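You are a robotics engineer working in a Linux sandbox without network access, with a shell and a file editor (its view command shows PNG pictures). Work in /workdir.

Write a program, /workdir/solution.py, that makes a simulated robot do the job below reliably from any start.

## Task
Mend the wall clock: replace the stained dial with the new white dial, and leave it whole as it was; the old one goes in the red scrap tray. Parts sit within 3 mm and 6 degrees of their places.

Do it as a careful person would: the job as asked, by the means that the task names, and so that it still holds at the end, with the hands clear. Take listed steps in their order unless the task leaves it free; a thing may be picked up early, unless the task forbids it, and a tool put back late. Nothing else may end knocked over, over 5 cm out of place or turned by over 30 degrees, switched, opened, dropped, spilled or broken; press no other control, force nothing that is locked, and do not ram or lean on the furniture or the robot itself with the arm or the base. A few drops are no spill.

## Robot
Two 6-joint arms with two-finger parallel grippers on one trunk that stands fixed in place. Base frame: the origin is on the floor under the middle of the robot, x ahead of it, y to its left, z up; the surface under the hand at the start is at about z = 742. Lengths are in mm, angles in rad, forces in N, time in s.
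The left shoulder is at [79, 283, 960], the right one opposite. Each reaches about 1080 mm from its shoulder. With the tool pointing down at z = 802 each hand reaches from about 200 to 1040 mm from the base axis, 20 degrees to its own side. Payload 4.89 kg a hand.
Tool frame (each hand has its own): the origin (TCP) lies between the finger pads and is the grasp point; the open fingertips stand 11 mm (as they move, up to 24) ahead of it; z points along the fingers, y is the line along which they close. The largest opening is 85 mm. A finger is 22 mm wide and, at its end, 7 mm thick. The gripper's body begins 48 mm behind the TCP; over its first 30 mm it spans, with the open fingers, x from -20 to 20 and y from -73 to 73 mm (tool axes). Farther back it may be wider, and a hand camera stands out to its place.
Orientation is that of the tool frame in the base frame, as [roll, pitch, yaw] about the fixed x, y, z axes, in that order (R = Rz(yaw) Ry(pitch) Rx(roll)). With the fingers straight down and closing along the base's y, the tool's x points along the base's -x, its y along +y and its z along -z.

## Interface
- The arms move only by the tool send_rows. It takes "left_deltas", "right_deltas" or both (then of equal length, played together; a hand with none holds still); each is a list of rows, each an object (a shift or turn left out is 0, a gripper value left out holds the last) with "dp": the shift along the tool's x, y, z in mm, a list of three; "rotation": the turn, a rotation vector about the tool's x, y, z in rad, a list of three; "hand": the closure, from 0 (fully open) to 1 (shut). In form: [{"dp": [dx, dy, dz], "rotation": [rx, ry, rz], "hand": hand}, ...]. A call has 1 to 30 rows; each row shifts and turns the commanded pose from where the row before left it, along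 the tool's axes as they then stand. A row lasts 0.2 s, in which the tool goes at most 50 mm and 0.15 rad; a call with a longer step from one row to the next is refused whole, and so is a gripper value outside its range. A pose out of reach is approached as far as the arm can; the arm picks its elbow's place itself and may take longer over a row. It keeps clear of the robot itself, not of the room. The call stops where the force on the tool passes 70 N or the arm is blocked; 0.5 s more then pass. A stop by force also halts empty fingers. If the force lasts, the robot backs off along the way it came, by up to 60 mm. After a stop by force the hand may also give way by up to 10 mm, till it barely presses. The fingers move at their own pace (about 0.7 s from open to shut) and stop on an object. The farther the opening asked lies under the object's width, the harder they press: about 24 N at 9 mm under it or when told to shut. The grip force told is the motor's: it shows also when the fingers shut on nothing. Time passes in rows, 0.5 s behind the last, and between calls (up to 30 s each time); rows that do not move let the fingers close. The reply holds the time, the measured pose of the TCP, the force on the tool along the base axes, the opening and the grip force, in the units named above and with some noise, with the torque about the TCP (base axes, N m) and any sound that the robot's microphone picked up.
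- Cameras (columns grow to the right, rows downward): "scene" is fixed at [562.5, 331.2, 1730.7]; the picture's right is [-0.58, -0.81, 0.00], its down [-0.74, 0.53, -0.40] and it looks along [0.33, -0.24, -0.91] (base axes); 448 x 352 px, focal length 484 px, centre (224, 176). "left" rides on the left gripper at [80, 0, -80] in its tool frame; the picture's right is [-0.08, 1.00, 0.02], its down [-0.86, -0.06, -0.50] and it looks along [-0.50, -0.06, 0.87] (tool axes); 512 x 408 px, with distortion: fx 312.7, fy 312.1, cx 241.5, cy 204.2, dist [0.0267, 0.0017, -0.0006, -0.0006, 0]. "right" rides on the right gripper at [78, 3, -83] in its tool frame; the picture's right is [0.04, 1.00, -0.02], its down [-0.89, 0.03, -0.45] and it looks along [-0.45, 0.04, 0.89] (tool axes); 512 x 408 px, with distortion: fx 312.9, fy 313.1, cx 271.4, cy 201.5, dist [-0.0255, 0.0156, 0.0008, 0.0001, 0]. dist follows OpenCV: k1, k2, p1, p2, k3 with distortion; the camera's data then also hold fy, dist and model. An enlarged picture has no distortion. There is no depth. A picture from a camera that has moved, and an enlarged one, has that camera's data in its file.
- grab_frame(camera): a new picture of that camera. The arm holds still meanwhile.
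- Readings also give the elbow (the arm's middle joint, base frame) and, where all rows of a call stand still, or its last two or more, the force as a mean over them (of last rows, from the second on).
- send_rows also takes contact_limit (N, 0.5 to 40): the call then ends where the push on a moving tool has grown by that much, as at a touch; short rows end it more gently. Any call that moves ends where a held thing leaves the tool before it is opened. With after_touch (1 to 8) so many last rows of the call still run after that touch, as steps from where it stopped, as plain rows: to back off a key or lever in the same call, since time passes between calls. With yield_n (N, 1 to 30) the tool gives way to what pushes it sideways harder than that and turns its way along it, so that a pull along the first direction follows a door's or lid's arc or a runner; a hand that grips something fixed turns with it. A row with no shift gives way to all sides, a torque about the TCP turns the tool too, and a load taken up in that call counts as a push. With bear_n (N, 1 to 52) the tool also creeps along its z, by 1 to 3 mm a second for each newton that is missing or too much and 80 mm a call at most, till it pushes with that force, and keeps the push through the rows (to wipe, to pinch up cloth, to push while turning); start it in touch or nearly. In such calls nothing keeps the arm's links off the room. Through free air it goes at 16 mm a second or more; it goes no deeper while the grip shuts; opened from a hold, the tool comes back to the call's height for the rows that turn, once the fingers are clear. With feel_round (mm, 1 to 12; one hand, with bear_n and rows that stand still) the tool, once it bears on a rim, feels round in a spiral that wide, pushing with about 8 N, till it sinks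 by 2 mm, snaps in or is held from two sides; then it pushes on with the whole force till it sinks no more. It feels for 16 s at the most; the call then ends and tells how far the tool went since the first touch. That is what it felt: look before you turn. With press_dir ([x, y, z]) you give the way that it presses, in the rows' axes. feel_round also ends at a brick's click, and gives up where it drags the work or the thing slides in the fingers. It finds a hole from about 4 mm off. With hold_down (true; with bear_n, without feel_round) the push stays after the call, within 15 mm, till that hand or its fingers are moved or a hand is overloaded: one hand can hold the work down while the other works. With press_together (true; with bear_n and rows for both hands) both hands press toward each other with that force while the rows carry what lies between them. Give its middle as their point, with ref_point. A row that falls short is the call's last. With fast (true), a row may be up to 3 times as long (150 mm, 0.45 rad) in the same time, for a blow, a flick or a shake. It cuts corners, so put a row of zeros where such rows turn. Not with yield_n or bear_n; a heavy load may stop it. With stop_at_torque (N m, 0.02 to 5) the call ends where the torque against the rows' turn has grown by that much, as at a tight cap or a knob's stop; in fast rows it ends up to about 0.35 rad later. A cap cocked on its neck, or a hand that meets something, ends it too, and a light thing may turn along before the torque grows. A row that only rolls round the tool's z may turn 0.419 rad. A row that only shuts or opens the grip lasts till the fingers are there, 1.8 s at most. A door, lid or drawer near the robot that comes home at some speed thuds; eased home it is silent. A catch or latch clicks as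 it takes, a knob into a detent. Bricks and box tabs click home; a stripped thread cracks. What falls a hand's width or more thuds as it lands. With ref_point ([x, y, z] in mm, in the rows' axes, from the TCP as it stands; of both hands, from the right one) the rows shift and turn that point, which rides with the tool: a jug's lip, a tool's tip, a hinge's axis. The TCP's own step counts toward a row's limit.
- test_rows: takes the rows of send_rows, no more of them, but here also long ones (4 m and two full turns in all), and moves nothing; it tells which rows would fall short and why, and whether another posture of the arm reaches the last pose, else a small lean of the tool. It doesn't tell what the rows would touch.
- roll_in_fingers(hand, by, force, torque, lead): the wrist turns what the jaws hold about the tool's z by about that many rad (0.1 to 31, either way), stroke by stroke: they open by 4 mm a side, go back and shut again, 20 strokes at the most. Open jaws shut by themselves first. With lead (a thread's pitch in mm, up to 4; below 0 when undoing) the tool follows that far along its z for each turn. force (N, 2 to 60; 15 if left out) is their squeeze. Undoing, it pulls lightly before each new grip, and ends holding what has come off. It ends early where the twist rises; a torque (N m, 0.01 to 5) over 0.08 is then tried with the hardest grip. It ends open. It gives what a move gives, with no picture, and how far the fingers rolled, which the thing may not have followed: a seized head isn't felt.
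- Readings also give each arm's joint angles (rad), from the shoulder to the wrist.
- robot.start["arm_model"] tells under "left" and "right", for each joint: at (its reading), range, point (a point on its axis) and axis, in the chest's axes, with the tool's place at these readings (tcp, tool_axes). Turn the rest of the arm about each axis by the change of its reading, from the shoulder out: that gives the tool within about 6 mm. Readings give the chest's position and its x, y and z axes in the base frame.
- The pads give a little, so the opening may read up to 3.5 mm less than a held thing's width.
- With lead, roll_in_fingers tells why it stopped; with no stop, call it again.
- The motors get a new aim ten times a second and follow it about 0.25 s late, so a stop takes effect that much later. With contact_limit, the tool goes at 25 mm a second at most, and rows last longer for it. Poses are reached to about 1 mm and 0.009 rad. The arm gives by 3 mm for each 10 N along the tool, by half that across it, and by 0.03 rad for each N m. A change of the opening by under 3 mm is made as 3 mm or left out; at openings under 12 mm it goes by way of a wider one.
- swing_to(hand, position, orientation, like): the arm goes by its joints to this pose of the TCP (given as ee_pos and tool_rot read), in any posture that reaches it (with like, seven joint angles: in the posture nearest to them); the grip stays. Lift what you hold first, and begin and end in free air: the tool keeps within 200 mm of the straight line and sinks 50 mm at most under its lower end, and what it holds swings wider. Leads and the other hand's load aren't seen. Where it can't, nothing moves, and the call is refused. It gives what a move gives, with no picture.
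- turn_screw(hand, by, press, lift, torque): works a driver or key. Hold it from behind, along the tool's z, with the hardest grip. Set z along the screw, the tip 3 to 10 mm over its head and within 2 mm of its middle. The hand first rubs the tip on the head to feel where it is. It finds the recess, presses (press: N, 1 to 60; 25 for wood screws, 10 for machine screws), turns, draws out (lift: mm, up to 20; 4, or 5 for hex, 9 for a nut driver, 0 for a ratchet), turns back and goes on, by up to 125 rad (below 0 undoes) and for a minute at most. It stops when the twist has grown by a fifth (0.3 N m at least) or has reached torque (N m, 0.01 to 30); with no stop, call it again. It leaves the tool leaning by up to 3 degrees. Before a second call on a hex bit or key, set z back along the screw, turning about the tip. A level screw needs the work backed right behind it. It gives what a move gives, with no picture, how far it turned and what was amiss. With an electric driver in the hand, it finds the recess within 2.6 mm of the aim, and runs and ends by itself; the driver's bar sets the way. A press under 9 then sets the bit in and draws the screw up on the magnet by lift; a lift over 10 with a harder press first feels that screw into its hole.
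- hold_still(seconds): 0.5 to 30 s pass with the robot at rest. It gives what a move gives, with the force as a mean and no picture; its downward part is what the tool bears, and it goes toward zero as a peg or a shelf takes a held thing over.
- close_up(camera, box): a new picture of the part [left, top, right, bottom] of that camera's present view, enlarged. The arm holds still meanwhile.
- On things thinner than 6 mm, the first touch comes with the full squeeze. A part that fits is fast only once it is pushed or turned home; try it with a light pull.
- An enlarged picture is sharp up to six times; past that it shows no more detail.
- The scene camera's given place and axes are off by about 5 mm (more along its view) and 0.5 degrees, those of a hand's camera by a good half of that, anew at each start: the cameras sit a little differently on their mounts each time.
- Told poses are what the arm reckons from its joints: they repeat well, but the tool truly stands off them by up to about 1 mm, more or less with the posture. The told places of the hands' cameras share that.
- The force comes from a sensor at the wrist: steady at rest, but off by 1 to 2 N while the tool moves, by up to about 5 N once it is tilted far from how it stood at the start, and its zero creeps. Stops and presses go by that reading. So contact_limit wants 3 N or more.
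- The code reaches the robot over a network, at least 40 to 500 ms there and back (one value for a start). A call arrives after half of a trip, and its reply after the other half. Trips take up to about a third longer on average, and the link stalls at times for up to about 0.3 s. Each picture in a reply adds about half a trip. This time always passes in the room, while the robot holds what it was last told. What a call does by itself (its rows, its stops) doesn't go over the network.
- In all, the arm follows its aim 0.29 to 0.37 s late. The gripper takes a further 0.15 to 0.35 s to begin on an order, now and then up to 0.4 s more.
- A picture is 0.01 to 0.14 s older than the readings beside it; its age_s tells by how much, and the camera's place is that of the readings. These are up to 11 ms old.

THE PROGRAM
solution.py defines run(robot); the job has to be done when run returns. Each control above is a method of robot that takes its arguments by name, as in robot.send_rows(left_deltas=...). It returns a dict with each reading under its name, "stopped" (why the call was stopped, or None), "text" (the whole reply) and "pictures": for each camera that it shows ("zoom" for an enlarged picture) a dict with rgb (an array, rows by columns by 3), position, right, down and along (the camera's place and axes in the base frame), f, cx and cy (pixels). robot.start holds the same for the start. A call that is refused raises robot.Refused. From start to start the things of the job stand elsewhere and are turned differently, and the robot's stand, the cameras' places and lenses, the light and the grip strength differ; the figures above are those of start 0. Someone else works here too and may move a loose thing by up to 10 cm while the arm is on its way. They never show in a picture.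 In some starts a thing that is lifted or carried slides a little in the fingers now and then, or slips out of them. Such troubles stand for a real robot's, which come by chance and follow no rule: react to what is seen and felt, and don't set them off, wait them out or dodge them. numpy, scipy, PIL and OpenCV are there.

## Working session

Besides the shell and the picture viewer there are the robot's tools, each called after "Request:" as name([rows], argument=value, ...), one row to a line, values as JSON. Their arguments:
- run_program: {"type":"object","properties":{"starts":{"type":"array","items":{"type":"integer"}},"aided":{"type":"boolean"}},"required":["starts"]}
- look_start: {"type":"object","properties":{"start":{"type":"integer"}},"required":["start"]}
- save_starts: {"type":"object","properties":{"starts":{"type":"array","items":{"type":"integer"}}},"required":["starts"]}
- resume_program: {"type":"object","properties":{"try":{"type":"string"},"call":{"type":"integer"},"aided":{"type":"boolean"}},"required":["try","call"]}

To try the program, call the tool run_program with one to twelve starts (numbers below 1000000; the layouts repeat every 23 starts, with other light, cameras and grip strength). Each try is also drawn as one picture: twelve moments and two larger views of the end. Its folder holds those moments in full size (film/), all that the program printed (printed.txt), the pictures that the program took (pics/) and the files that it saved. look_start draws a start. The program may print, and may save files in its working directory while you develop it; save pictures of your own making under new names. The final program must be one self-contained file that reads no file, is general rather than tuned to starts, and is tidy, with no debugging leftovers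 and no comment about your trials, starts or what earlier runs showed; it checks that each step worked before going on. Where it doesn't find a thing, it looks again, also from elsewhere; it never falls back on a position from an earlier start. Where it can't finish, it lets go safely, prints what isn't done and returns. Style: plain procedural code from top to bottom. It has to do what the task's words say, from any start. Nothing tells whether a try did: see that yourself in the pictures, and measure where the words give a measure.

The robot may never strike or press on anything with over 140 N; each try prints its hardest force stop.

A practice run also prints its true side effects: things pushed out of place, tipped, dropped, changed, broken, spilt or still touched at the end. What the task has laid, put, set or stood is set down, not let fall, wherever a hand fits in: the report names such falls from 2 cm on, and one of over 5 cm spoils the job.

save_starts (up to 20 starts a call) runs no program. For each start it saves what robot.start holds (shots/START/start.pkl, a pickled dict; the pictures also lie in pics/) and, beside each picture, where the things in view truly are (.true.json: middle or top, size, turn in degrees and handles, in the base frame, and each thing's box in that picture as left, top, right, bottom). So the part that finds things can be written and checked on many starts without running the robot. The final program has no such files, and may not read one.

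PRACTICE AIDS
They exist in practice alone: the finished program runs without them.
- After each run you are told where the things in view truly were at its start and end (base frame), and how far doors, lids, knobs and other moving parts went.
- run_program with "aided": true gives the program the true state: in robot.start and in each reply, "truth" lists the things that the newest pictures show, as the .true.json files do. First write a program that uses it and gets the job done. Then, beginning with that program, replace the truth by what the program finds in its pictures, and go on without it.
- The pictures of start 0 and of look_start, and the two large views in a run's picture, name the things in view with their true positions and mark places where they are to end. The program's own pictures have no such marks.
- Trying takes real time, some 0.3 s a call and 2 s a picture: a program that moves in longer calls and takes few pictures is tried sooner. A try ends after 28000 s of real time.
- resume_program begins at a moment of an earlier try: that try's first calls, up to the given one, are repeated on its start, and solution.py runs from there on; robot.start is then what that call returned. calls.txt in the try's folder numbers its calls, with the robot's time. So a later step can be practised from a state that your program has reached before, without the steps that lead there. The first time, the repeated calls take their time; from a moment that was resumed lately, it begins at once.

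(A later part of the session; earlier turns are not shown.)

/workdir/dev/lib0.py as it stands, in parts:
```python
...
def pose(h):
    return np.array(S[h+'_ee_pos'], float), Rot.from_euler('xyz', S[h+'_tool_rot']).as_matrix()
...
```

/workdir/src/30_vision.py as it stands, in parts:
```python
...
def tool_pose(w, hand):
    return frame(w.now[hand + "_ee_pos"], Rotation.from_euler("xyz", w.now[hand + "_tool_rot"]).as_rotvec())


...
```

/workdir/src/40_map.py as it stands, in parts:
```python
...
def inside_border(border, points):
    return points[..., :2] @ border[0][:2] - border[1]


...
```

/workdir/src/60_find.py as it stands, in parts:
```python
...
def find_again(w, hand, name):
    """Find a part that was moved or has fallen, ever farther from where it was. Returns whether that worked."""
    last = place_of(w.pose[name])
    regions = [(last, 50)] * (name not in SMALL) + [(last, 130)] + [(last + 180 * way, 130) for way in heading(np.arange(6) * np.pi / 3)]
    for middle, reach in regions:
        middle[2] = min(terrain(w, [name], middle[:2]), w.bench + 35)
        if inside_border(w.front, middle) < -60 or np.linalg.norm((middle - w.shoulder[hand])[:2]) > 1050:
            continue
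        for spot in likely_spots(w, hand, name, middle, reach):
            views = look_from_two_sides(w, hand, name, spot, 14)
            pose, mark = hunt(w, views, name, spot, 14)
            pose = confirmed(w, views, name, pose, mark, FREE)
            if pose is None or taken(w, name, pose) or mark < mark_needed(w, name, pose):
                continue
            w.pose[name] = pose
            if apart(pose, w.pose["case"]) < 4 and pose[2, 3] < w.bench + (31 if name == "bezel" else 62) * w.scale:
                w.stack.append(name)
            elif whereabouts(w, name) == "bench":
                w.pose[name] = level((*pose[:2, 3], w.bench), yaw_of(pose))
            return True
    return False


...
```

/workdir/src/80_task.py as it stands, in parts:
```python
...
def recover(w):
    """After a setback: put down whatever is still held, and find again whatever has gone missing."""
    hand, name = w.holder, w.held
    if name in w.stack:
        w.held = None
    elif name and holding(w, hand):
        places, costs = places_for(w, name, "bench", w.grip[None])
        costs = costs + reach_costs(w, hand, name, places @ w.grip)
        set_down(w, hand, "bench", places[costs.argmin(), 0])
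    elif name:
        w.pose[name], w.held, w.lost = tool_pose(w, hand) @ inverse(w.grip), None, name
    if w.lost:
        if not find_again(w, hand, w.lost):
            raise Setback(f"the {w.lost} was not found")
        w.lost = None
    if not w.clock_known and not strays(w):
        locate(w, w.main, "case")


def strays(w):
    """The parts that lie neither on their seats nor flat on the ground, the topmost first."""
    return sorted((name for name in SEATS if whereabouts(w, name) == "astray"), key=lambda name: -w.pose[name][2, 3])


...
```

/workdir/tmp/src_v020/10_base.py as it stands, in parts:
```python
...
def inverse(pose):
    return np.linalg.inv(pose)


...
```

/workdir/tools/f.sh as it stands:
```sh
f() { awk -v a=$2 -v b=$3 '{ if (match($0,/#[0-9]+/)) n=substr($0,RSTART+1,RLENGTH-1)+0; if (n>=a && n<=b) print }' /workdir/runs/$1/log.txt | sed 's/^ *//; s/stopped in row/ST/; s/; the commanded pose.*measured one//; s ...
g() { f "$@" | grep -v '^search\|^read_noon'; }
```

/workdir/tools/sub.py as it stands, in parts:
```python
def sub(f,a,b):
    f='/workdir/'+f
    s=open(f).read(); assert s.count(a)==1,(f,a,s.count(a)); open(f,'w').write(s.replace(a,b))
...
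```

```bash
cd /workdir && cat > tmp/e.py <<'E'
import sys; sys.path.insert(0,'tools')
from sub import *
sub('src/60_find.py', '''        if inside_border(w.front, middle) < -60 or np.linalg.norm((middle - w.shoulder[hand])[:2]) > 1050:
            continue
''', '''        off_bench = inside_border(w.front, middle) < -60 or inside_border(w.wall, middle) < 40
        if off_bench or np.linalg.norm((middle - w.shoulder[hand])[:2]) > 1050:
            continue
''')
sub('src/80_task.py', '''        w.pose[name], w.held, w.lost = tool_pose(w, hand) @ inverse(w.grip), None, name
    if w.lost:
        if not find_again(w, hand, w.lost):
''', '''        w.pose[name], w.held, w.lost = tool_pose(w, hand) @ inverse(w.grip), None, name
    elif w.setbacks in (2, 4) and strays(w):
        w.lost = w.lost or strays(w)[0]
    if w.lost:
        if not find_again(w, hand or w.main, w.lost):
''')
E
python3 tmp/e.py && ./build.sh dev/drop.py && cat src/40_map.py && cat dev/hooks.py
```

```text
# ---------------------------------------------------------------- a map of the bench

CELL = 4.0
MAP_CORNER = np.array([340.0, -700.0])
MAP_CELLS = MAP_CORNER + CELL * np.moveaxis(np.indices((230, 420)), 0, -1)


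def map_plane(z):
    return np.dstack([MAP_CELLS, np.full(MAP_CELLS.shape[:2], z)])


def map_value(layer, points):
    index = np.clip(np.round((points[..., :2] - MAP_CORNER) / CELL).astype(int), 0, np.subtract(layer.shape[:2], 1))
    return layer[index[..., 0], index[..., 1]]


def disc(radius):
    count = int(radius / CELL)
    return np.hypot(*np.mgrid[-count:count + 1, -count:count + 1]) <= radius / CELL


def off_colour(w, view, bench):
    """How each cell differs from the bench's colour (two hues and brightness; 1 is much), and which are in view."""
    colours, seen = flatten(view, map_plane(w.bench))
    red, green, blue = np.moveaxis(np.log(cv2.GaussianBlur(colours, (0, 0), 0.6) + 8), 2, 0)
    tone = np.dstack([(red - green) / 0.10, (blue - green) / 0.18, (red + green) / 0.7])
    x, y = np.moveaxis(MAP_CELLS - place_of(w.pose["case"])[:2], 2, 0) / 400
    near = seen & bench & (np.hypot(x, y) > 0.3) & (np.abs(x + 0.1) < 0.35) & (np.abs(y) < 1)
    if near.sum() < 500:
        return tone * 0, seen & False
    tone -= np.median(tone[near], axis=0)
    terms = np.dstack([x * 0 + 1, x, y, x * y, y * y])
    shading = 0
    for _ in range(5):
        plain = seen & bench & (np.abs(tone - shading).max(2) < 0.7)
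        shading = terms @ np.linalg.solve(terms[plain].T @ terms[plain] + 50 * np.eye(5), terms[plain].T @ tone[plain])
    return tone - shading, seen


def strongest_border(tones, middles, inward, extent):
    """Of lines through `middles` with normals `inward`, the one where the bench's colour ends most clearly."""
    points = middles[:, None] + extent[:, None] * np.cross(UP, inward)[:, None]
    inside, outside = points + 8 * inward[:, None], points - 8 * inward[:, None]
    total = 0
    for tone, seen in tones:
        weight = map_value(seen, inside) * map_value(seen, outside) * map_value(np.exp(-(tone ** 2).sum(2) / 4), inside)
        change = np.clip(map_value(tone, outside) - map_value(tone, inside), -2, 2)
        total = total + np.linalg.norm((weight[..., None] * change).sum(1), axis=1)
    best = total.argmax()
    return inward[best], inward[best] @ middles[best]


def inside_border(border, points):
    return points[..., :2] @ border[0][:2] - border[1]


def on_bench(w):
    return np.minimum(inside_border(w.front, MAP_CELLS), inside_border(w.wall, MAP_CELLS)) > 8


def map_bench(w, views):
    """Find the bench's front edge, its end at the wall, and what else stands on it."""
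    clock = place_of(w.pose["case"])
    tones = [off_colour(w, view, np.abs(MAP_CELLS[..., 0] - clock[0]) < 170) for view in views]
    lines = grid(np.arange(115, 440, 3), np.radians(np.arange(-24, 24.1, 0.75)))
    w.front = strongest_border(tones, clock - lines[:, :1] * heading(lines[:, 1]), heading(lines[:, 1]), np.arange(-480, 420, 12))
    left, distances = np.cross(UP, w.front[0]), np.arange(300, 850, 3)[:, None]
    w.wall = strongest_border(tones, clock + distances * left, np.tile(-left, (len(distances), 1)),
                              np.arange(10 - inside_border(w.front, clock), 330, 6))
    bench = on_bench(w)
    votes = np.zeros(bench.shape)
    for view in views:
        tone, seen = off_colour(w, view, bench)
        other = ndimage.binary_closing((np.abs(tone).max(2) > 1) & seen & bench, disc(6))
        votes += seen * np.where(ndimage.binary_fill_holes(other), 1.0, -0.9)
    w.clutter = np.zeros(bench.shape)
    other = (votes > 0) & ~ndimage.binary_dilation(ndimage.binary_fill_holes(terrain(w) > w.bench), disc(14))
    w.clutter = np.maximum(50.0 * ndimage.binary_opening(other, disc(16)), 280.0 * ndimage.binary_opening(other, disc(56)))


def bulk_of(w, name, poses):
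    """A part's rings at these poses: the middles of their bases, their outer radii and their heights."""
    x, _, radii, heights = np.array(BULK[name], float).T * w.scale
    return apply(poses, np.outer(x, [1, 0, 0])), radii, heights


def terrain(w, without=(), spots=MAP_CELLS, margin=2.0):
    """The height of whatever stands on each spot or within a margin of it, but for the named things."""
    heights = w.bench + map_value(w.clutter, spots) * ("clutter" not in without)
    for name, pose in w.pose.items():
        if name in without:
            continue
        if name == "tray":
            outside = (np.abs((spots - pose[:2, 3]) @ pose[:2, :2]) - w.tray_size / 2).max(-1)
            on_rim = outside > -TRAY_WALL - 2 - margin
            heights = np.maximum(heights, (outside < 1 + margin) * (w.bench + np.where(on_rim, TRAY_RIM, TRAY_FLOOR)))
            continue
        for (_, inner, _, _), middle, outer, height in zip(BULK[name], *bulk_of(w, name, pose)):
            distance = np.linalg.norm(spots - middle[:2], axis=-1)
            top = middle[2] + max(0, height * pose[2, 2]) + outer * np.sin(tilt_of(pose))
            heights = np.maximum(heights, (distance > inner * w.scale - margin) * (distance < outer + margin) * top)
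    return heights


def whereabouts(w, name):
    """Where a part is: on its seat on the "clock", flat on the "bench" or in the "tray", or else "astray"."""
    pose = w.pose[name]
    if name in w.stack:
        return "clock"
    in_tray = (np.abs(place_of(inverse(w.pose["tray"]) @ pose)[:2]) < w.tray_size / 2).all()
    flat = tilt_of(pose) < (0.12 if name in SMALL else 0.04) and abs(pose[2, 3] - w.bench - in_tray * TRAY_FLOOR) < 3
    if not flat or (name in SMALL and terrain(w, [name, "clutter"], pose[:2, 3], 0) > w.bench):
        return "astray"
    return "tray" if in_tray else "bench"


def parking_places(w, name, turns, count=60):
    """Free places on the bench to set a part down, with a cost for each."""
    room = CELL * ndimage.distance_transform_edt(~ndimage.binary_fill_holes(terrain(w, [name]) > w.bench))
    spots = grid(MAP_CELLS[::3, 0, 0], MAP_CELLS[0, ::3, 1], [w.bench], yaw_of(w.pose[name]) + np.array(turns))
    poses = level(spots[:, :3], spots[:, 3])
    middles, radii, _ = bulk_of(w, name, poses)
    gap = (map_value(room, middles) - radii).min(1)
    front, wall = inside_border(w.front, spots), inside_border(w.wall, spots)
    reach = np.min([np.linalg.norm(spots[:, :2] - w.shoulder[hand][:2], axis=1)
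                    for hand in (HANDS if name in DIALS else [w.main])], axis=0)
    costs = (apart(poses, w.pose["case"]) / 200 + np.maximum(0, (55 if name in SMALL else 30) - gap) / 15
             + np.maximum(0, 95 - front) / 20 + np.maximum(0, reach - 860) / 30 + np.maximum(0, 240 - wall) / 60)
    costs[(gap < 6) | (front < 45) | (wall < radii[0] + 40)] = np.inf
    for spot in w.bad_spots:
        costs[apart(poses, spot) < 40] = np.inf
    chosen = []
    while len(chosen) < count and np.isfinite(costs.min()):
        best = costs.argmin()
        chosen.append((poses[best], costs[best]))
        costs[(apart(poses, poses[best]) < 30) & (spots[:, 3] == spots[best, 3])] = np.inf
    if not chosen:
        raise Setback(f"there is no room on the bench for the {name}")
    return tuple(map(np.array, zip(*chosen)))




# ======================= DEV HOOKS
import sys, pickle, time, traceback, builtins
np.set_printoptions(precision=2, suppress=True, linewidth=220)
_LOG = open('log.txt', 'w'); _TRACE = open('trace.pkl', 'wb'); _S = SimpleNamespace(n=0, truth={}, w=None, views=0, t=0, fmax=0, fresh=set())
_TN = {'clock case': 'case', 'brass hand cap': 'cap', 'cream bezel': 'bezel', 'red scrap tray': 'tray'}
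def log(*a): _LOG.write(' '.join(map(str, a)) + '\n'); _LOG.flush()
def print(*a):
    log('!!!', *a); builtins.print(f'[{_S.n}]', *a)
    if sys.exc_info()[0] not in (None, Setback): log(traceback.format_exc()); builtins.print('EXCEPTION')
def _dump(x): pickle.dump(x, _TRACE); _TRACE.flush()
def _truth(r):
    if r.get('truth'): _S.fresh = set()
    for t in r.get('truth') or []:
        if 'centre' in t:
            n = _TN.get(t['name'], t['name']); n = 'bezel' if 'bezel' in n else 'cap' if 'hand cap' in n else n
            _S.truth[n] = t; _S.fresh.add(n)
def _tp(n):
    t = _S.truth[n]; a = np.radians(t['yaw'] + 90)
    return level(np.array([*t['centre'][:2], t['foot_top_z'][0]]) - (n != 'tray') * heading(a) * (t['size'][1] - t['size'][0]) / 2, a)
def _cmp(w, n):
    if n not in w.pose: return f'{n}: unknown'
    s = f"{n} at {place_of(w.pose[n])} yaw {np.degrees(yaw_of(w.pose[n])):.1f} tilt {np.degrees(tilt_of(w.pose[n])):.1f}"
    if n in _S.fresh: s += f"  ERR {place_of(w.pose[n]) - place_of(_tp(n))} yaw {np.degrees(wrap(yaw_of(w.pose[n]) - yaw_of(_tp(n)))):.1f} truetilt {_S.truth[n]['tilt']}"
    return s
class _Spy:
    def __init__(s, robot): s.r, s.start, s.Refused = robot, robot.start, robot.Refused; _truth(s.start)
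    def __getattr__(s, name):
        def call(**kw):
            r = getattr(s.r, name)(**kw); _S.n += 1; _truth(r)
            if name in ('grab_frame', 'close_up'): return r
            _S.t = r['time']
            extra = [l for l in r['text'].split('\n') if not l.startswith(('left', 'right', 'chest', 'time', 'hardest', 'stops so', 'stopped', 'truth'))]
            for h in HANDS:
                if h + '_deltas' in kw or kw.get('hand') == h:
                    rows = kw.get(h + '_deltas', [])
                    log(f"      #{_S.n} t={r['time']:.0f} {h[0]} {len(rows)}r {({k: v for k, v in kw.items() if 'deltas' not in k and k != 'press_dir'} or '')} p={r[h+'_ee_pos']} F={r[h+'_force']} gap={r[h+'_finger_gap']}/{r[h+'_grasp_force']:.0f}" + (f" otherF={r[OTHER[h]+'_force']} {r[OTHER[h]+'_ee_pos']}" if np.linalg.norm(r[OTHER[h]+'_force']) > 4 else ''), (r['stopped'] or '').split('; the commanded')[0][:220], [e[:110] for e in extra if e and e not in (r['stopped'] or '')] or '')
            return r
        return call
def _light(x):
    if isinstance(x, SimpleNamespace) and hasattr(x, 'rgb'): return ('view', x.id, x.pose, cv2.imencode('.png', (x.clear * 255).astype(np.uint8))[1].tobytes())
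    if isinstance(x, (list, tuple)): return [_light(v) for v in x]
    if isinstance(x, dict): return {k: _light(v) for k, v in x.items() if k not in ('pictures', 'truth', 'text', 'arm_model')}
    if isinstance(x, np.ndarray) and x.size > 5000: return ('packed', cv2.imencode('.png', x.astype(np.uint16))[1].tobytes())
    return x
_make_view = make_view
def make_view(w, camera, picture):
    v = _make_view(w, camera, picture); v.id = _S.views; _S.views += 1
    _dump(('view', v.id, _S.n, camera, {k: x for k, x in vars(v).items() if k not in ('rgb', 'clear', 'fields')}, cv2.imencode('.png', v.rgb.astype(np.uint8))[1].tobytes(), {n: _S.truth[n] for n in _S.fresh}, _light(v)[3]))
    return v
def _spy(name, tell, snap=True, before=None):
    if name not in globals(): return
    inner = globals()[name]
    def outer(w, *a, **k):
        _S.w = w; t0 = time.process_time()
        if snap: _dump(('call', name, _S.n, _light({k: v for k, v in vars(w).items() if k != 'robot'}), _light(a)))
        if before: log(before(w, *a))
        r = inner(w, *a, **k)
        if tell: log(f"  {name} [{time.process_time() - t0:.1f}s] {tell(w, r, *a)}")
        return r
    globals()[name] = outer
_spy('search', lambda w, r, v, sh, seeds, *a: f"  v{v[0].id} n={len(seeds)} mark {r[1]:.2f}", False)
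_spy('read_noon', lambda w, r, v, *a: f"  v{v.id} match {r[1]:.2f}", False)
_spy('spot_clock', lambda w, r, *a: f"{r} scale {w.scale:.3f} " + _cmp(w, 'case'))
_spy('survey_clock', lambda w, r, *a: f"scale {w.scale:.4f} true {_S.truth.get('case', {'size': [0, 0]})['size'][1] / 229.3:.4f} tweak {place_of(w.tweak[w.main])} " + _cmp(w, 'case'))
_spy('track_clock', lambda w, r, *a: f"{r} " + _cmp(w, 'case'))
_spy('read_clock_turn', lambda w, r, *a: f"{r} " + _cmp(w, 'case'))
_spy('spot_tray', lambda w, r, *a: f"{r} " + _cmp(w, 'tray') + f" size {getattr(w, 'tray_size', 0)}")
_spy('track_tray', lambda w, r, *a: f"{r} " + _cmp(w, 'tray'))
_spy('spot_white_dial', lambda w, r, *a: f"{r} " + _cmp(w, 'white dial'))
_spy('find_lying', lambda w, r, h, v, n: f"{r} " + _cmp(w, n))
_spy('measure_grip', lambda w, r, *a: f'{r} ' + _cmp(w, w.held) + f" intool {place_of(inverse(w.grip))}")
_spy('inspect', lambda w, r, h, n: _cmp(w, n))
_spy('find_again', lambda w, r, h, n: f"{r} {whereabouts(w, n)} " + _cmp(w, n))
_spy('likely_spots', lambda w, r, h, n, s, reach: f"{reach} {np.round(r).tolist()}")
_spy('hunt', lambda w, r, v, n, s, reach: f"{reach} v{v[0].id} mark {r[1]:.2f} at {place_of(r[0])} tilt {np.degrees(tilt_of(r[0])):.0f}")
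_spy('lower_to_seat', lambda w, r, h, p: f"{bool(r)} over {height_over(w, h, p @ w.grip):.1f}")
_spy('read_pointers', None)
_spy('map_bench', lambda w, r, *a: f"front {w.front} wall {w.wall}")
_spy('plan_move', lambda w, r, n, g: f"{r[0]} -> {r[2]} {place_of(r[3])} grip {place_of(r[1])} lean {np.pi - tilt_of(r[1]):.2f}")
_spy('pick_up', None, True, lambda w, n, g: f"===== {n} -> {g}   (call {_S.n}, t={_S.t})")
for _n in ('mount', 'set_down', 'line_up', 'press_home', 'pull_off'): _spy(_n, None, True, lambda w, *a, _n=_n: f" -- {_n}")
_run = run
def run(robot):
    try: _run(_Spy(robot))
    except Exception: print(traceback.format_exc()[-900:])
    log(f"END t={_S.t} cpu={time.process_time():.0f} views={_S.views}")
```

Request:
run_program(starts=[48,50,54,56,51,53,55,57], aided=true)

```text
start 48: the program ran to its end; ended at 793 s after 395 calls; force stops 0; side effects: none; picture: runs/022_start48/film.png
truly, at the start (base frame, mm): clock case middle [835.0, -49.0, 777.0], turned -99.0 degrees; white dial middle [767.0, -277.0, 755.0], turned 170.0 degrees; hour hand middle [819.0, -60.0, 786.0], turned 171.0 degrees; minute hand middle [843.0, -51.0, 795.0], turned -99.0 degrees; brass hand cap middle [821.0, -47.0, 808.0], turned -99.0 degrees; cream bezel middle [821.0, -47.0, 788.0], turned -99.0 degrees; stained dial middle [825.0, -48.0, 786.0], turned -99.0 degrees; scrap top [943.0, 232.0, 751.0], turned -94.0 degrees; green paint sample middle [617.0, -455.0, 769.0], turned -136.0 degrees
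truly, at the end (base frame, mm): clock case middle [834.0, -49.0, 777.0], turned -99.0 degrees; white dial middle [825.0, -48.0, 786.0], turned -99.0 degrees; hour hand middle [818.0, -60.0, 786.0], turned 172.0 degrees; minute hand middle [842.0, -51.0, 795.0], turned -99.0 degrees; brass hand cap middle [820.0, -47.0, 808.0], turned -98.0 degrees; cream bezel middle [820.0, -47.0, 788.0], turned -99.0 degrees; stained dial middle [944.0, 242.0, 759.0], turned -85.0 degrees; scrap top [943.0, 232.0, 751.0], turned -94.0 degrees; green paint sample middle [617.0, -455.0, 769.0], turned -136.0 degrees
[185] DROP minute hand after 252
[187] Setback: the held thing left the tool
[188] Setback: stopped in row 3 (right hand): the held thing left the tool; the commanded pose is now the measured one
[266] DROP cap after 242
[269] Setback: stopped in row 4 (right hand): the held thing left the tool; the commanded pose is now the measured one
[393] The clock is mended and the stained dial lies in the tray.

start 50: the program ran to its end; ended at 771 s after 400 calls; force stops 0; side effects: none; picture: runs/022_start50/film.png
truly, at the start (base frame, mm): clock case middle [856.0, 131.0, 772.0], turned -82.0 degrees; white dial middle [905.0, -155.0, 747.0], turned 100.0 degrees; hour hand middle [843.0, 115.0, 781.0], turned -172.0 degrees; minute hand middle [864.0, 132.0, 792.0], turned -82.0 degrees; brass hand cap middle [841.0, 129.0, 806.0], turned -82.0 degrees; cream bezel middle [841.0, 129.0, 783.0], turned -82.0 degrees; stained dial middle [845.0, 129.0, 781.0], turned -82.0 degrees; scrap top [909.0, 462.0, 743.0], turned -98.0 degrees; red scrap tray middle [909.0, 462.0, 751.0], turned -98.0 degrees; green paint sample middle [749.0,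 -346.0, 760.0], turned -74.0 degrees
truly, at the end (base frame, mm): clock case middle [855.0, 132.0, 772.0], turned -81.0 degrees; white dial middle [845.0, 131.0, 781.0], turned -82.0 degrees; hour hand middle [842.0, 116.0, 781.0], turned -173.0 degrees; minute hand middle [864.0, 132.0, 792.0], turned -84.0 degrees; brass hand cap middle [840.0, 130.0, 806.0], turned -79.0 degrees; cream bezel middle [840.0, 130.0, 783.0], turned -83.0 degrees; stained dial middle [913.0, 474.0, 751.0], turned -59.0 degrees; scrap top [909.0, 462.0, 743.0], turned -98.0 degrees; green paint sample middle [749.0, -346.0, 760.0], turned -74.0 degrees
truly, parts that move: brown carton left top flap turns from 90 (shut) to 0 (open) degrees: 0 at the start, 0 to 0 on the way, 0 at the end; brown carton left wall turns from 90 (shut) to 0 (open) degrees: 2 at the start, 2 to 2 on the way, 2 at the end; brown carton front top flap turns from 90 (shut) to 0 (open) degrees: 0 at the start, 0 to 0 on the way, 0 at the end
[70] DROP cap after 101
[72] Setback: the held thing left the tool
[225] DROP hour hand after 131
[227] Setback: the held thing left the tool
[291] DROP minute hand after 68
[293] Setback: the held thing left the tool
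[398] The clock is mended and the stained dial lies in the tray.

start 54: the program ran to its end; ended at 608 s after 311 calls; force stops 0; side effects: none; picture: runs/022_start54/film.png
truly, at the start (base frame, mm): clock case middle [818.0, 168.0, 768.0], turned -96.0 degrees; white dial middle [881.0, -100.0, 743.0], turned 30.0 degrees; hour hand middle [801.0, 156.0, 777.0], turned 174.0 degrees; minute hand middle [826.0, 168.0, 788.0], turned -96.0 degrees; brass hand cap middle [803.0, 170.0, 802.0], turned -96.0 degrees; cream bezel middle [803.0, 170.0, 779.0], turned -96.0 degrees; stained dial middle [807.0, 170.0, 777.0], turned -96.0 degrees; scrap top [842.0, 459.0, 739.0], turned -80.0 degrees; red scrap tray middle [842.0, 459.0, 747.0], turned -80.0 degrees; green paint sample middle [718.0, -333.0, 757.0], turned -35.0 degrees
truly, at the end (base frame, mm): clock case middle [815.0, 169.0, 768.0], turned -94.0 degrees; white dial middle [804.0, 170.0, 777.0], turned -94.0 degrees; hour hand middle [799.0, 156.0, 777.0], turned 176.0 degrees; minute hand middle [824.0, 169.0, 788.0], turned -94.0 degrees; brass hand cap middle [800.0, 171.0, 802.0], turned -86.0 degrees; cream bezel middle [800.0, 171.0, 779.0], turned -94.0 degrees; stained dial middle [841.0, 473.0, 747.0], turned -50.0 degrees; scrap top [842.0, 459.0, 739.0], turned -80.0 degrees; green paint sample middle [718.0, -333.0, 757.0], turned -35.0 degrees
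[71] DROP cap after 201
[73] Setback: the held thing left the tool
[118] DROP hour hand after 244
[120] Setback: the hour hand did not come to stand at the right height
[203] DROP minute hand after 55
[205] Setback: the held thing left the tool
[309] The clock is mended and the stained dial lies in the tray.

start 56: the program ran to its end; ended at 829 s after 371 calls; force stops 0; side effects: none; picture: runs/022_start56/film.png
truly, at the start (base frame, mm): clock case middle [736.0, 257.0, 768.0], turned -76.0 degrees; white dial middle [974.0, 75.0, 746.0], turned 38.0 degrees; hour hand middle [725.0, 241.0, 777.0], turned -166.0 degrees; minute hand middle [743.0, 259.0, 786.0], turned -76.0 degrees; brass hand cap middle [722.0, 254.0, 798.0], turned -76.0 degrees; cream bezel middle [722.0, 254.0, 779.0], turned -76.0 degrees; stained dial middle [726.0, 255.0, 777.0], turned -76.0 degrees; scrap top [737.0, 553.0, 743.0], turned -89.0 degrees; green paint sample middle [719.0, -209.0, 759.0], turned -127.0 degrees
truly, at the end (base frame, mm): clock case middle [734.0, 258.0, 768.0], turned -75.0 degrees; white dial middle [724.0, 255.0, 777.0], turned -74.0 degrees; hour hand middle [724.0, 242.0, 777.0], turned -165.0 degrees; minute hand middle [741.0, 260.0, 786.0], turned -74.0 degrees; brass hand cap middle [721.0, 254.0, 798.0], turned -81.0 degrees; cream bezel middle [721.0, 254.0, 779.0], turned -76.0 degrees; stained dial middle [741.0, 566.0, 750.0], turned -50.0 degrees; scrap top [737.0, 553.0, 743.0], turned -89.0 degrees; green paint sample middle [719.0, -209.0, 759.0], turned -127.0 degrees
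[37] Setback: stopped in row 9 (left hand): the held thing left the tool; the commanded pose is now the measured one
[140] DROP hour hand after 119
[142] Setback: the held thing left the tool
[277] DROP cap after 76
[279] Setback: the held thing left the tool
[369] The clock is mended and the stained dial lies in the tray.

start 51: the program ran to its end; ended at 653 s after 352 calls; force stops 0; side effects: none; picture: runs/022_start51/film.png
truly, at the start (base frame, mm): clock case middle [782.0, 162.0, 766.0], turned -100.0 degrees; white dial middle [986.0, -15.0, 744.0], turned 113.0 degrees; hour hand middle [766.0, 152.0, 774.0], turned 170.0 degrees; minute hand middle [789.0, 161.0, 784.0], turned -100.0 degrees; brass hand cap middle [769.0, 165.0, 796.0], turned -100.0 degrees; cream bezel middle [769.0, 165.0, 776.0], turned -100.0 degrees; stained dial middle [773.0, 164.0, 774.0], turned -100.0 degrees; scrap top [787.0, 432.0, 740.0], turned -116.0 degrees; red scrap tray middle [787.0, 432.0, 748.0], turned -116.0 degrees; green paint sample middle [717.0, -319.0, 757.0], turned -76.0 degrees; blue paint sample middle [728.0, -414.0, 757.0], turned -42.0 degrees; fern stamp middle [861.0, -281.0, 749.0], turned -10.0 degrees
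truly, at the end (base frame, mm): clock case middle [781.0, 162.0, 766.0], turned -99.0 degrees; white dial middle [771.0, 164.0, 774.0], turned -99.0 degrees; hour hand middle [765.0, 152.0, 774.0], turned 171.0 degrees; minute hand middle [788.0, 161.0, 784.0], turned -99.0 degrees; brass hand cap middle [767.0, 165.0, 796.0], turned -105.0 degrees; cream bezel middle [767.0, 165.0, 776.0], turned -100.0 degrees; stained dial middle [794.0, 439.0, 748.0], turned -77.0 degrees; scrap top [787.0, 432.0, 740.0], turned -116.0 degrees; green paint sample middle [717.0, -319.0, 757.0], turned -76.0 degrees
[105] DROP hour hand after 100
[107] Setback: the held thing left the tool
[218] DROP hour hand after 88
[220] Setback: the held thing left the tool
[350] The clock is mended and the stained dial lies in the tray.

start 53: the program ran to its end; ended at 1211 s after 582 calls; force stops 0; side effects: none; picture: runs/022_start53/film.png
truly, at the start (base frame, mm): clock case middle [863.0, 170.0, 774.0], turned -82.0 degrees; white dial middle [960.0, -94.0, 749.0], turned -52.0 degrees; hour hand middle [849.0, 153.0, 783.0], turned -172.0 degrees; minute hand middle [871.0, 171.0, 794.0], turned -82.0 degrees; brass hand cap middle [847.0, 168.0, 808.0], turned -82.0 degrees; cream bezel middle [847.0, 168.0, 785.0], turned -82.0 degrees; stained dial middle [852.0, 169.0, 783.0], turned -82.0 degrees; scrap top [889.0, 409.0, 744.0], turned -95.0 degrees
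truly, at the end (base frame, mm): clock case middle [864.0, 170.0, 774.0], turned -82.0 degrees; white dial middle [852.0, 168.0, 783.0], turned -82.0 degrees; hour hand middle [850.0, 153.0, 783.0], turned -172.0 degrees; minute hand middle [872.0, 171.0, 794.0], turned -82.0 degrees; brass hand cap middle [848.0, 168.0, 808.0], turned -52.0 degrees; cream bezel middle [848.0, 168.0, 785.0], turned -86.0 degrees; stained dial middle [893.0, 415.0, 752.0], turned -56.0 degrees; scrap top [889.0, 409.0, 744.0], turned -96.0 degrees
[95] DROP minute hand after 177
[97] Setback: the held thing left the tool
[123] Setback: stopped in row 4 (left hand): the held thing left the tool; the commanded pose is now the measured one
[214] Setback: the minute hand did not come to stand at the right height
[255] Setback: stopped in row 5 (left hand): the held thing left the tool; the commanded pose is now the measured one
[343] Setback: the white dial does not sit true
[377] DROP hour hand after 63
[379] Setback: the held thing left the tool
[425] DROP minute hand after 253
[427] Setback: the held thing left the tool
[491] DROP cap after 82
[493] Setback: the held thing left the tool
[580] The clock is mended and the stained dial lies in the tray.

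start 55: the program ran to its end; ended at 952 s after 490 calls; force stops 0; side effects: none; picture: runs/022_start55/film.png
truly, at the start (base frame, mm): clock case middle [752.0, 225.0, 779.0], turned -86.0 degrees; white dial middle [862.0, 33.0, 755.0], turned -141.0 degrees; hour hand middle [738.0, 211.0, 787.0], turned -176.0 degrees; minute hand middle [760.0, 226.0, 797.0], turned -86.0 degrees; brass hand cap middle [737.0, 224.0, 810.0], turned -86.0 degrees; cream bezel middle [737.0, 224.0, 789.0], turned -86.0 degrees; stained dial middle [742.0, 224.0, 787.0], turned -86.0 degrees; scrap top [807.0, 468.0, 751.0], turned -87.0 degrees; green paint sample middle [735.0, -187.0, 766.0], turned -47.0 degrees; red scrap tray middle [807.0, 468.0, 760.0], turned -87.0 degrees
truly, at the end (base frame, mm): clock case middle [752.0, 232.0, 779.0], turned -77.0 degrees; white dial middle [742.0, 230.0, 787.0], turned -77.0 degrees; hour hand middle [741.0, 216.0, 787.0], turned -166.0 degrees; minute hand middle [760.0, 235.0, 797.0], turned -76.0 degrees; brass hand cap middle [738.0, 229.0, 810.0], turned 134.0 degrees; cream bezel middle [738.0, 229.0, 789.0], turned -76.0 degrees; stained dial middle [810.0, 480.0, 759.0], turned -46.0 degrees; scrap top [807.0, 468.0, 751.0], turned -87.0 degrees; green paint sample middle [735.0, -187.0, 766.0], turned -47.0 degrees
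[68] DROP cap after 121
[70] Setback: the held thing left the tool
[90] Setback: the fingers met something above the cap
[111] Setback: the fingers met something above the cap
[157] DROP minute hand after 109
[159] Setback: the held thing left the tool
[240] DROP hour hand after 22
[242] Setback: the held thing left the tool
[324] DROP hour hand after 17
[326] Setback: the held thing left the tool
[396] DROP cap after 45
[398] Setback: the held thing left the tool
[488] The clock is mended and the stained dial lies in the tray.

start 57: the program ran to its end; ended at 733 s after 435 calls; force stops 0; side effects: none; picture: runs/022_start57/film.png
truly, at the start (base frame, mm): clock case middle [820.0, 248.0, 779.0], turned -75.0 degrees; white dial middle [752.0, -31.0, 755.0], turned 128.0 degrees; hour hand middle [809.0, 232.0, 787.0], turned -165.0 degrees; minute hand middle [828.0, 250.0, 797.0], turned -75.0 degrees; brass hand cap middle [806.0, 245.0, 810.0], turned -75.0 degrees; cream bezel middle [806.0, 245.0, 789.0], turned -75.0 degrees; stained dial middle [810.0, 246.0, 787.0], turned -75.0 degrees; scrap top [775.0, 489.0, 751.0], turned -99.0 degrees; green paint sample middle [678.0, -217.0, 769.0], turned -69.0 degrees; red scrap tray middle [775.0, 489.0, 760.0], turned -99.0 degrees; blue paint sample middle [638.0, -334.0, 769.0], turned -66.0 degrees; fern stamp middle [746.0, -309.0, 759.0], turned 36.0 degrees
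truly, at the end (base frame, mm): clock case middle [820.0, 249.0, 779.0], turned -75.0 degrees; white dial middle [809.0, 246.0, 787.0], turned -75.0 degrees; hour hand middle [809.0, 232.0, 787.0], turned -165.0 degrees; minute hand middle [827.0, 251.0, 797.0], turned -75.0 degrees; brass hand cap middle [806.0, 245.0, 810.0], turned -90.0 degrees; cream bezel middle [806.0, 245.0, 789.0], turned -76.0 degrees; stained dial middle [780.0, 502.0, 759.0], turned -47.0 degrees; scrap top [775.0, 489.0, 751.0], turned -99.0 degrees; blue paint sample middle [638.0, -334.0, 769.0], turned -66.0 degrees; green paint sample middle [678.0, -217.0, 769.0], turned -69.0 degrees; fern stamp middle [746.0, -309.0, 759.0], turned 36.0 degrees
[70] DROP cap after 33
[72] Setback: the held thing left the tool
[131] DROP hour hand after 98
[133] Setback: the held thing left the tool
[190] Setback: the hour hand was not found
[332] DROP cap after 202
[334] Setback: the held thing left the tool
[433] The clock is mended and the stained dial lies in the tray.
```

```bash
cd /workdir && cp -r src tmp/src_v022 && . tools/f.sh && g 022_start57 131 205 | grep -v '^#[0-9]* t=.*[0-9] $' | cut -c1-170 | head -60; echo; g 022_start55 68 130 | grep -v '^#[0-9]* t=.*[0-9] $' | cut -c1-170 | head -50
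```

```text
!!! DROP hour hand after 98
!!! Setback: the held thing left the tool
likely_spots 130 [[772.0,275.0,786.0]]
hunt 14 v43 mark 0.49 at [766.4 279.12 790. ] tilt 93
likely_spots 130 []
likely_spots 130 [[904.0,374.0,772.0]]
hunt 14 v55 mark 0.27 at [907.36 376.46 775.66] tilt 169
likely_spots 130 []
likely_spots 130 []
likely_spots 130 []
likely_spots 130 []
find_again False astray hour hand at [754.68 277.97 824.8 ] yaw -77.2 tilt 0.2 ERR [ 3.01 8.48 46.8 ] yaw -53.2 truetilt 90
!!! Setback: the hour hand was not found
likely_spots 130 [[770.0,277.0,788.0]]
hunt 14 v79 mark 0.58 at [764.97 278. 791.7 ] tilt 90
find_again True astray hour hand at [764.97 278. 791.7 ] yaw -114.1 tilt 89.7 ERR [13.3 8.51 13.7 ] yaw -90.1 truetilt 90
===== hour hand -> bench (call 203,t=329.3)
plan_move left -> bench [664. 332. 753.56] grip [ -8.6 -20.76 15.63] lean 1.41
find_lying True hour hand at [764.89 278.13 791.48] yaw -113.1 tilt 89.7 ERR [13.22 8.64 13.48] yaw -89.1 truetilt 90

!!! DROP cap after 121
!!! Setback: the held thing left the tool
likely_spots 130 [[691.0,113.0,753.0],[748.0,235.0,763.0],[734.0,221.0,809.0]]
hunt 14 v22 mark 0.65 at [683.79 112.75 754.15] tilt 89
find_again True astray cap at [683.79 112.75 754.15] yaw 91.4 tilt 88.7 ERR [-7.21 -0.25 10.15] yaw -101.6 truetilt 86
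===== cap -> bench (call 84,t=183.0)
plan_move left -> bench [724. 56. 752.7] grip [-22.25 9.21 5.8 ] lean 1.41
find_lying True cap at [683.57 112.83 754.34] yaw 91.4 tilt 88.7 ERR [-7.43 -0.17 10.34] yaw -101.6 truetilt 86
!!! Setback: the fingers met something above the cap
likely_spots 130 [[692.0,113.0,753.0]]
hunt 14 v32 mark 0.63 at [683.85 112.8 753.77] tilt 86
find_again True astray cap at [683.85 112.8 753.77] yaw 88.2 tilt 86.4 ERR [-7.15 -0.2 9.77] yaw -104.8 truetilt 86
===== cap -> bench (call 104,t=217.7)
plan_move left -> bench [880. 308. 751.93] grip [-17.7 10.74 11.42] lean 0.94
find_lying True cap at [683.67 112.76 754.64] yaw 88.2 tilt 86.4 ERR [-7.33 -0.24 10.64] yaw -104.8 truetilt 86
!!! Setback: the fingers met something above the cap
===== cap -> bench (call 111,t=233.0)
plan_move left -> bench [724. 56. 751.86] grip [-22.61 9.37 9.64] lean 1.10
find_lying True cap at [683.83 112.8 754.73] yaw 88.2 tilt 86.4 ERR [-7.17 -0.2 10.73] yaw -104.8 truetilt 86
-- set_down
-- line_up
measure_grip True cap at [724.63 54.31 796.79] yaw 23.0 tilt 24.6 ERR [-3.37 -0.69 6.79] yaw 152.0 truetilt 35 intool [-3.58 -1.06 26.09]
measure_grip True cap at [725.48 55.95 795.52] yaw 25.2 tilt 34.6 ERR [-2.52 -0.05 6.52] yaw 158.2 truetilt 44 intool [-4.72 -0.92 27.57]
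```

```bash
cd /workdir && . tools/f.sh && g 022_start53 325 365 | cut -c1-170 | head -70; echo; g 022_start53 200 218 | cut -c1-170
```

```text
#325 t=684 r 14r {lim3} p=[791.7,123.8,806.7] F=[2.0,-0.2,1.1] gap=2.0/84 ST 4 
lower_to_seat False over 4.1
#326 t=688 r 19r p=[792.4,125.4,859.7] F=[0.6,0.1,-0.5] gap=2.0/84 
-- line_up
measure_grip True white dial at [848.3 168.98 827.57] yaw 6.6 tilt 1.8 ERR [ 0.26 -0.41 2.57] yaw -0.4 truetilt 2 intool [-2.58 63.34 44.97]
#328 t=691 r 3r p=[792.0,125.4,886.7] F=[0.4,-0.1,-0.4] gap=2.0/84 
#329 t=693 r 6r p=[834.8,80.5,903.5] F=[0.3,0.2,0.0] gap=2.0/84 
measure_grip True white dial at [905.61 90.49 866.96] yaw -24.2 tilt 0.5 ERR [ 0.18 -0.54 -0.04] yaw -0.2 truetilt 1 intool [-2.44 62.88 49.56]
read_clock_turn True case at [846.55 168. 739.88] yaw 8.1 tilt 0.0 ERR [-1.1 0.16 -0.12] yaw 0.1 truetilt 0
track_clock True case at [846.55 168. 739.88] yaw 8.1 tilt 0.0 ERR [-1.1 0.15 -0.12] yaw 0.1 truetilt 0
#332 t=698 r 7r p=[793.6,120.1,866.9] F=[0.6,-0.4,-0.4] gap=2.0/84 
measure_grip True white dial at [847.21 167.59 830.84] yaw 9.5 tilt 0.6 ERR [ 0.15 -0.62 -0.16] yaw 0.5 truetilt 1 intool [-2.44 62.71 49.95]
track_clock True case at [846.55 168. 739.88] yaw 8.1 tilt 0.0 ERR [-1.1 0.15 -0.12] yaw 0.1 truetilt 0
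#334 t=700 r 3r p=[793.5,120.3,861.9] F=[0.7,-0.3,0.0] gap=2.0/84 
#335 t=702 r 5r {lim6} p=[793.2,120.8,846.1] F=[0.8,-0.3,0.1] gap=2.0/84 
#336 t=704 r 2r p=[793.2,120.7,845.9] F=[0.9,-0.4,-0.5] gap=2.0/84 
#337 t=705 r 2r p=[792.7,119.6,846.8] F=[1.0,0.4,-0.4] gap=2.0/84 
#338 t=707 r 2r p=[793.7,119.1,846.8] F=[0.8,-0.2,-0.1] gap=2.0/84 
#339 t=712 r 23r {lim6} p=[793.7,120.1,813.1] F=[0.0,-1.4,0.6] gap=2.0/84 
#340 t=714 r 14r {lim3} p=[793.2,120.0,811.8] F=[0.1,-0.5,0.6] gap=2.0/84 ST 5 
lower_to_seat True over 1.9
#341 t=716 r 2r p=[793.7,120.8,811.8] F=[1.0,-0.1,0.5] gap=12.9/0 
#342 t=719 r 9r p=[792.2,118.5,866.4] F=[1.0,-0.4,-0.6] gap=12.9/0 
read_clock_turn True case at [847.3 167.94 739.88] yaw 9.4 tilt 0.0 ERR [-0.35 0.1 -0.12] yaw 1.4 truetilt 0
track_clock True case at [847.41 168.04 739.88] yaw 9.4 tilt 0.0 ERR [-0.24 0.19 -0.12] yaw 1.4 truetilt 0
!!! Setback: the white dial does not sit true
===== white dial -> clock (call 343,t=718.8)
plan_move left -> clock [847.41 168.04 774.37] grip [35.26 61.07 28.32] lean 0.20
#344 t=724 r 14r p=[430.2,-269.2,1061.1] F=[0.9,0.6,0.1] gap=12.9/0 
#345 t=727 l 14r p=[871.5,234.1,863.0] F=[1.2,-0.3,0.6] gap=12.9/0 
read_clock_turn True case at [847.22 167.9 739.88] yaw 9.7 tilt 0.0 ERR [-0.43 0.06 -0.12] yaw 1.7 truetilt 0
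track_clock True case at [847.2 167.89 739.88] yaw 9.7 tilt 0.0 ERR [-0.45 0.05 -0.12] yaw 1.7 truetilt 0
#347 t=730 l 6r p=[870.2,234.4,827.9] F=[1.5,0.1,1.8] gap=12.9/0 
#348 t=733 l 7r {lim5} p=[870.8,233.3,807.6] F=[1.2,0.5,0.8] gap=12.9/0 
#349 t=735 l 2r p=[869.6,233.4,807.7] F=[-4.2,1.8,2.8] gap=2.6/86 
#350 t=738 l 12r p=[869.1,233.5,813.2] F=[-1.7,0.9,-0.5] gap=2.6/85 
#351 t=741 l 9r p=[870.8,233.4,846.0] F=[1.6,-0.4,-0.2] gap=2.6/85 
-- mount
-- line_up
measure_grip True white dial at [850.94 167.36 816.74] yaw 12.6 tilt 2.7 ERR [0.81 0.48 4.74] yaw -0.4 truetilt 3 intool [ -2.9 -63.38 40.44]
#353 t=744 l 3r p=[870.7,233.6,871.2] F=[1.1,-0.1,-0.8] gap=2.6/85 
#354 t=746 l 7r p=[852.8,113.3,899.2] F=[1.1,0.4,-0.3] gap=2.6/86 
measure_grip True white dial at [828.62 47.74 872.13] yaw 9.9 tilt 0.0 ERR [ 0.54 -0.4 1.13] yaw -0.1 truetilt 0 intool [ -2.89 -63.4 40.34]
read_clock_turn True case at [848.26 167.94 739.88] yaw 7.9 tilt 0.0 ERR [-0.4 0.09 -0.12] yaw -0.1 truetilt 0
track_clock True case at [848.24 167.94 739.88] yaw 7.9 tilt 0.0 ERR [-0.41 0.09 -0.12] yaw -0.1 truetilt 0
#357 t=750 l 7r p=[875.5,232.2,859.2] F=[1.1,-0.2,1.2] gap=2.6/85 
measure_grip True white dial at [849.45 167.84 831.36] yaw 8.3 tilt 0.0 ERR [ 0.4 -0.46 1.36] yaw 0.3 truetilt 0 intool [ -2.89 -63.4 40.31]
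track_clock True case at [848.24 167.94 739.88] yaw 7.9 tilt 0.0 ERR [-0.41 0.09 -0.12] yaw -0.1 truetilt 0
#359 t=753 l 3r p=[875.7,232.4,853.9] F=[1.5,0.0,-0.4] gap=2.6/84 
#360 t=755 l 5r {lim6} p=[875.7,232.5,837.7] F=[0.8,-0.4,0.5] gap=2.6/85 
#361 t=757 l 2r p=[875.6,232.4,838.7] F=[1.0,0.5,0.5] gap=2.6/85 
#362 t=758 l 2r p=[874.8,232.5,838.2] F=[1.4,0.2,0.9] gap=2.6/85 
#363 t=764 l 23r {lim6} p=[874.2,232.7,804.6] F=[1.2,-0.8,0.5] gap=2.6/85 
#364 t=767 l 14r {lim3} p=[874.5,232.7,802.0] F=[2.0,-0.5,1.5] gap=2.6/84 ST 10 
lower_to_seat True over 0.0
#365 t=768 l 2r p=[874.5,232.6,802.0] F=[1.8,-0.2,1.6] gap=12.9/0 

#200 t=424 l 15r p=[733.8,397.4,827.5] F=[0.8,0.0,-0.2] gap=50.2/0 
find_lying True minute hand at [739.31 391.82 749.93] yaw -4.0 tilt 90.1 ERR [-22.99 21.26 17.93] yaw -90.0 truetilt 90
#203 t=427 l 6r p=[733.4,397.2,793.9] F=[0.7,-0.3,0.0] gap=34.0/0 
#204 t=429 l 2r p=[733.4,398.0,792.9] F=[0.6,0.0,0.0] gap=34.0/0 
#205 t=431 l 7r {lim5} p=[733.4,398.0,772.9] F=[0.1,0.8,-0.3] gap=34.0/0 
#206 t=433 l 2r p=[733.4,398.0,772.9] F=[-0.3,0.6,-0.2] gap=18.2/91 
#207 t=436 l 7r p=[733.4,398.2,793.0] F=[0.9,0.7,-0.6] gap=18.2/91 
-- set_down
-- line_up
#208 t=437 l 3r p=[733.8,397.7,818.0] F=[0.4,0.0,-1.2] gap=18.2/91 
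#209 t=441 l 12r p=[745.6,380.4,815.5] F=[-3.4,4.0,0.6] gap=18.2/91 
measure_grip True minute hand at [736.25 392.26 795.74] yaw 56.7 tilt 38.6 ERR [-1.18 0.81 19.74] yaw -10.3 truetilt 39 intool [-6.06 0.13 24.27]
#212 t=444 l 2r p=[745.6,380.4,811.5] F=[-3.5,3.9,0.4] gap=18.2/90 
#213 t=447 l 11r {lim4} p=[746.4,380.5,775.4] F=[-3.0,3.8,0.7] gap=18.2/90 
#214 t=449 l 14r {lim3} p=[746.4,380.3,774.1] F=[-2.8,4.4,2.3] gap=18.2/90 ST 6 
!!! Setback: the minute hand did not come to stand at the right height
-- set_down
-- line_up
#215 t=451 l 4r p=[746.5,380.9,813.7] F=[-3.0,3.7,0.1] gap=18.2/90 
#216 t=455 l 12r p=[703.4,343.8,815.5] F=[-2.1,4.7,-1.6] gap=18.2/91 
measure_grip True minute hand at [712.23 356.54 794.91] yaw -15.5 tilt 38.7 ERR [-0.36 1.4 17.91] yaw -10.5 truetilt 39 intool [-6.39 0.15 24.68]
```

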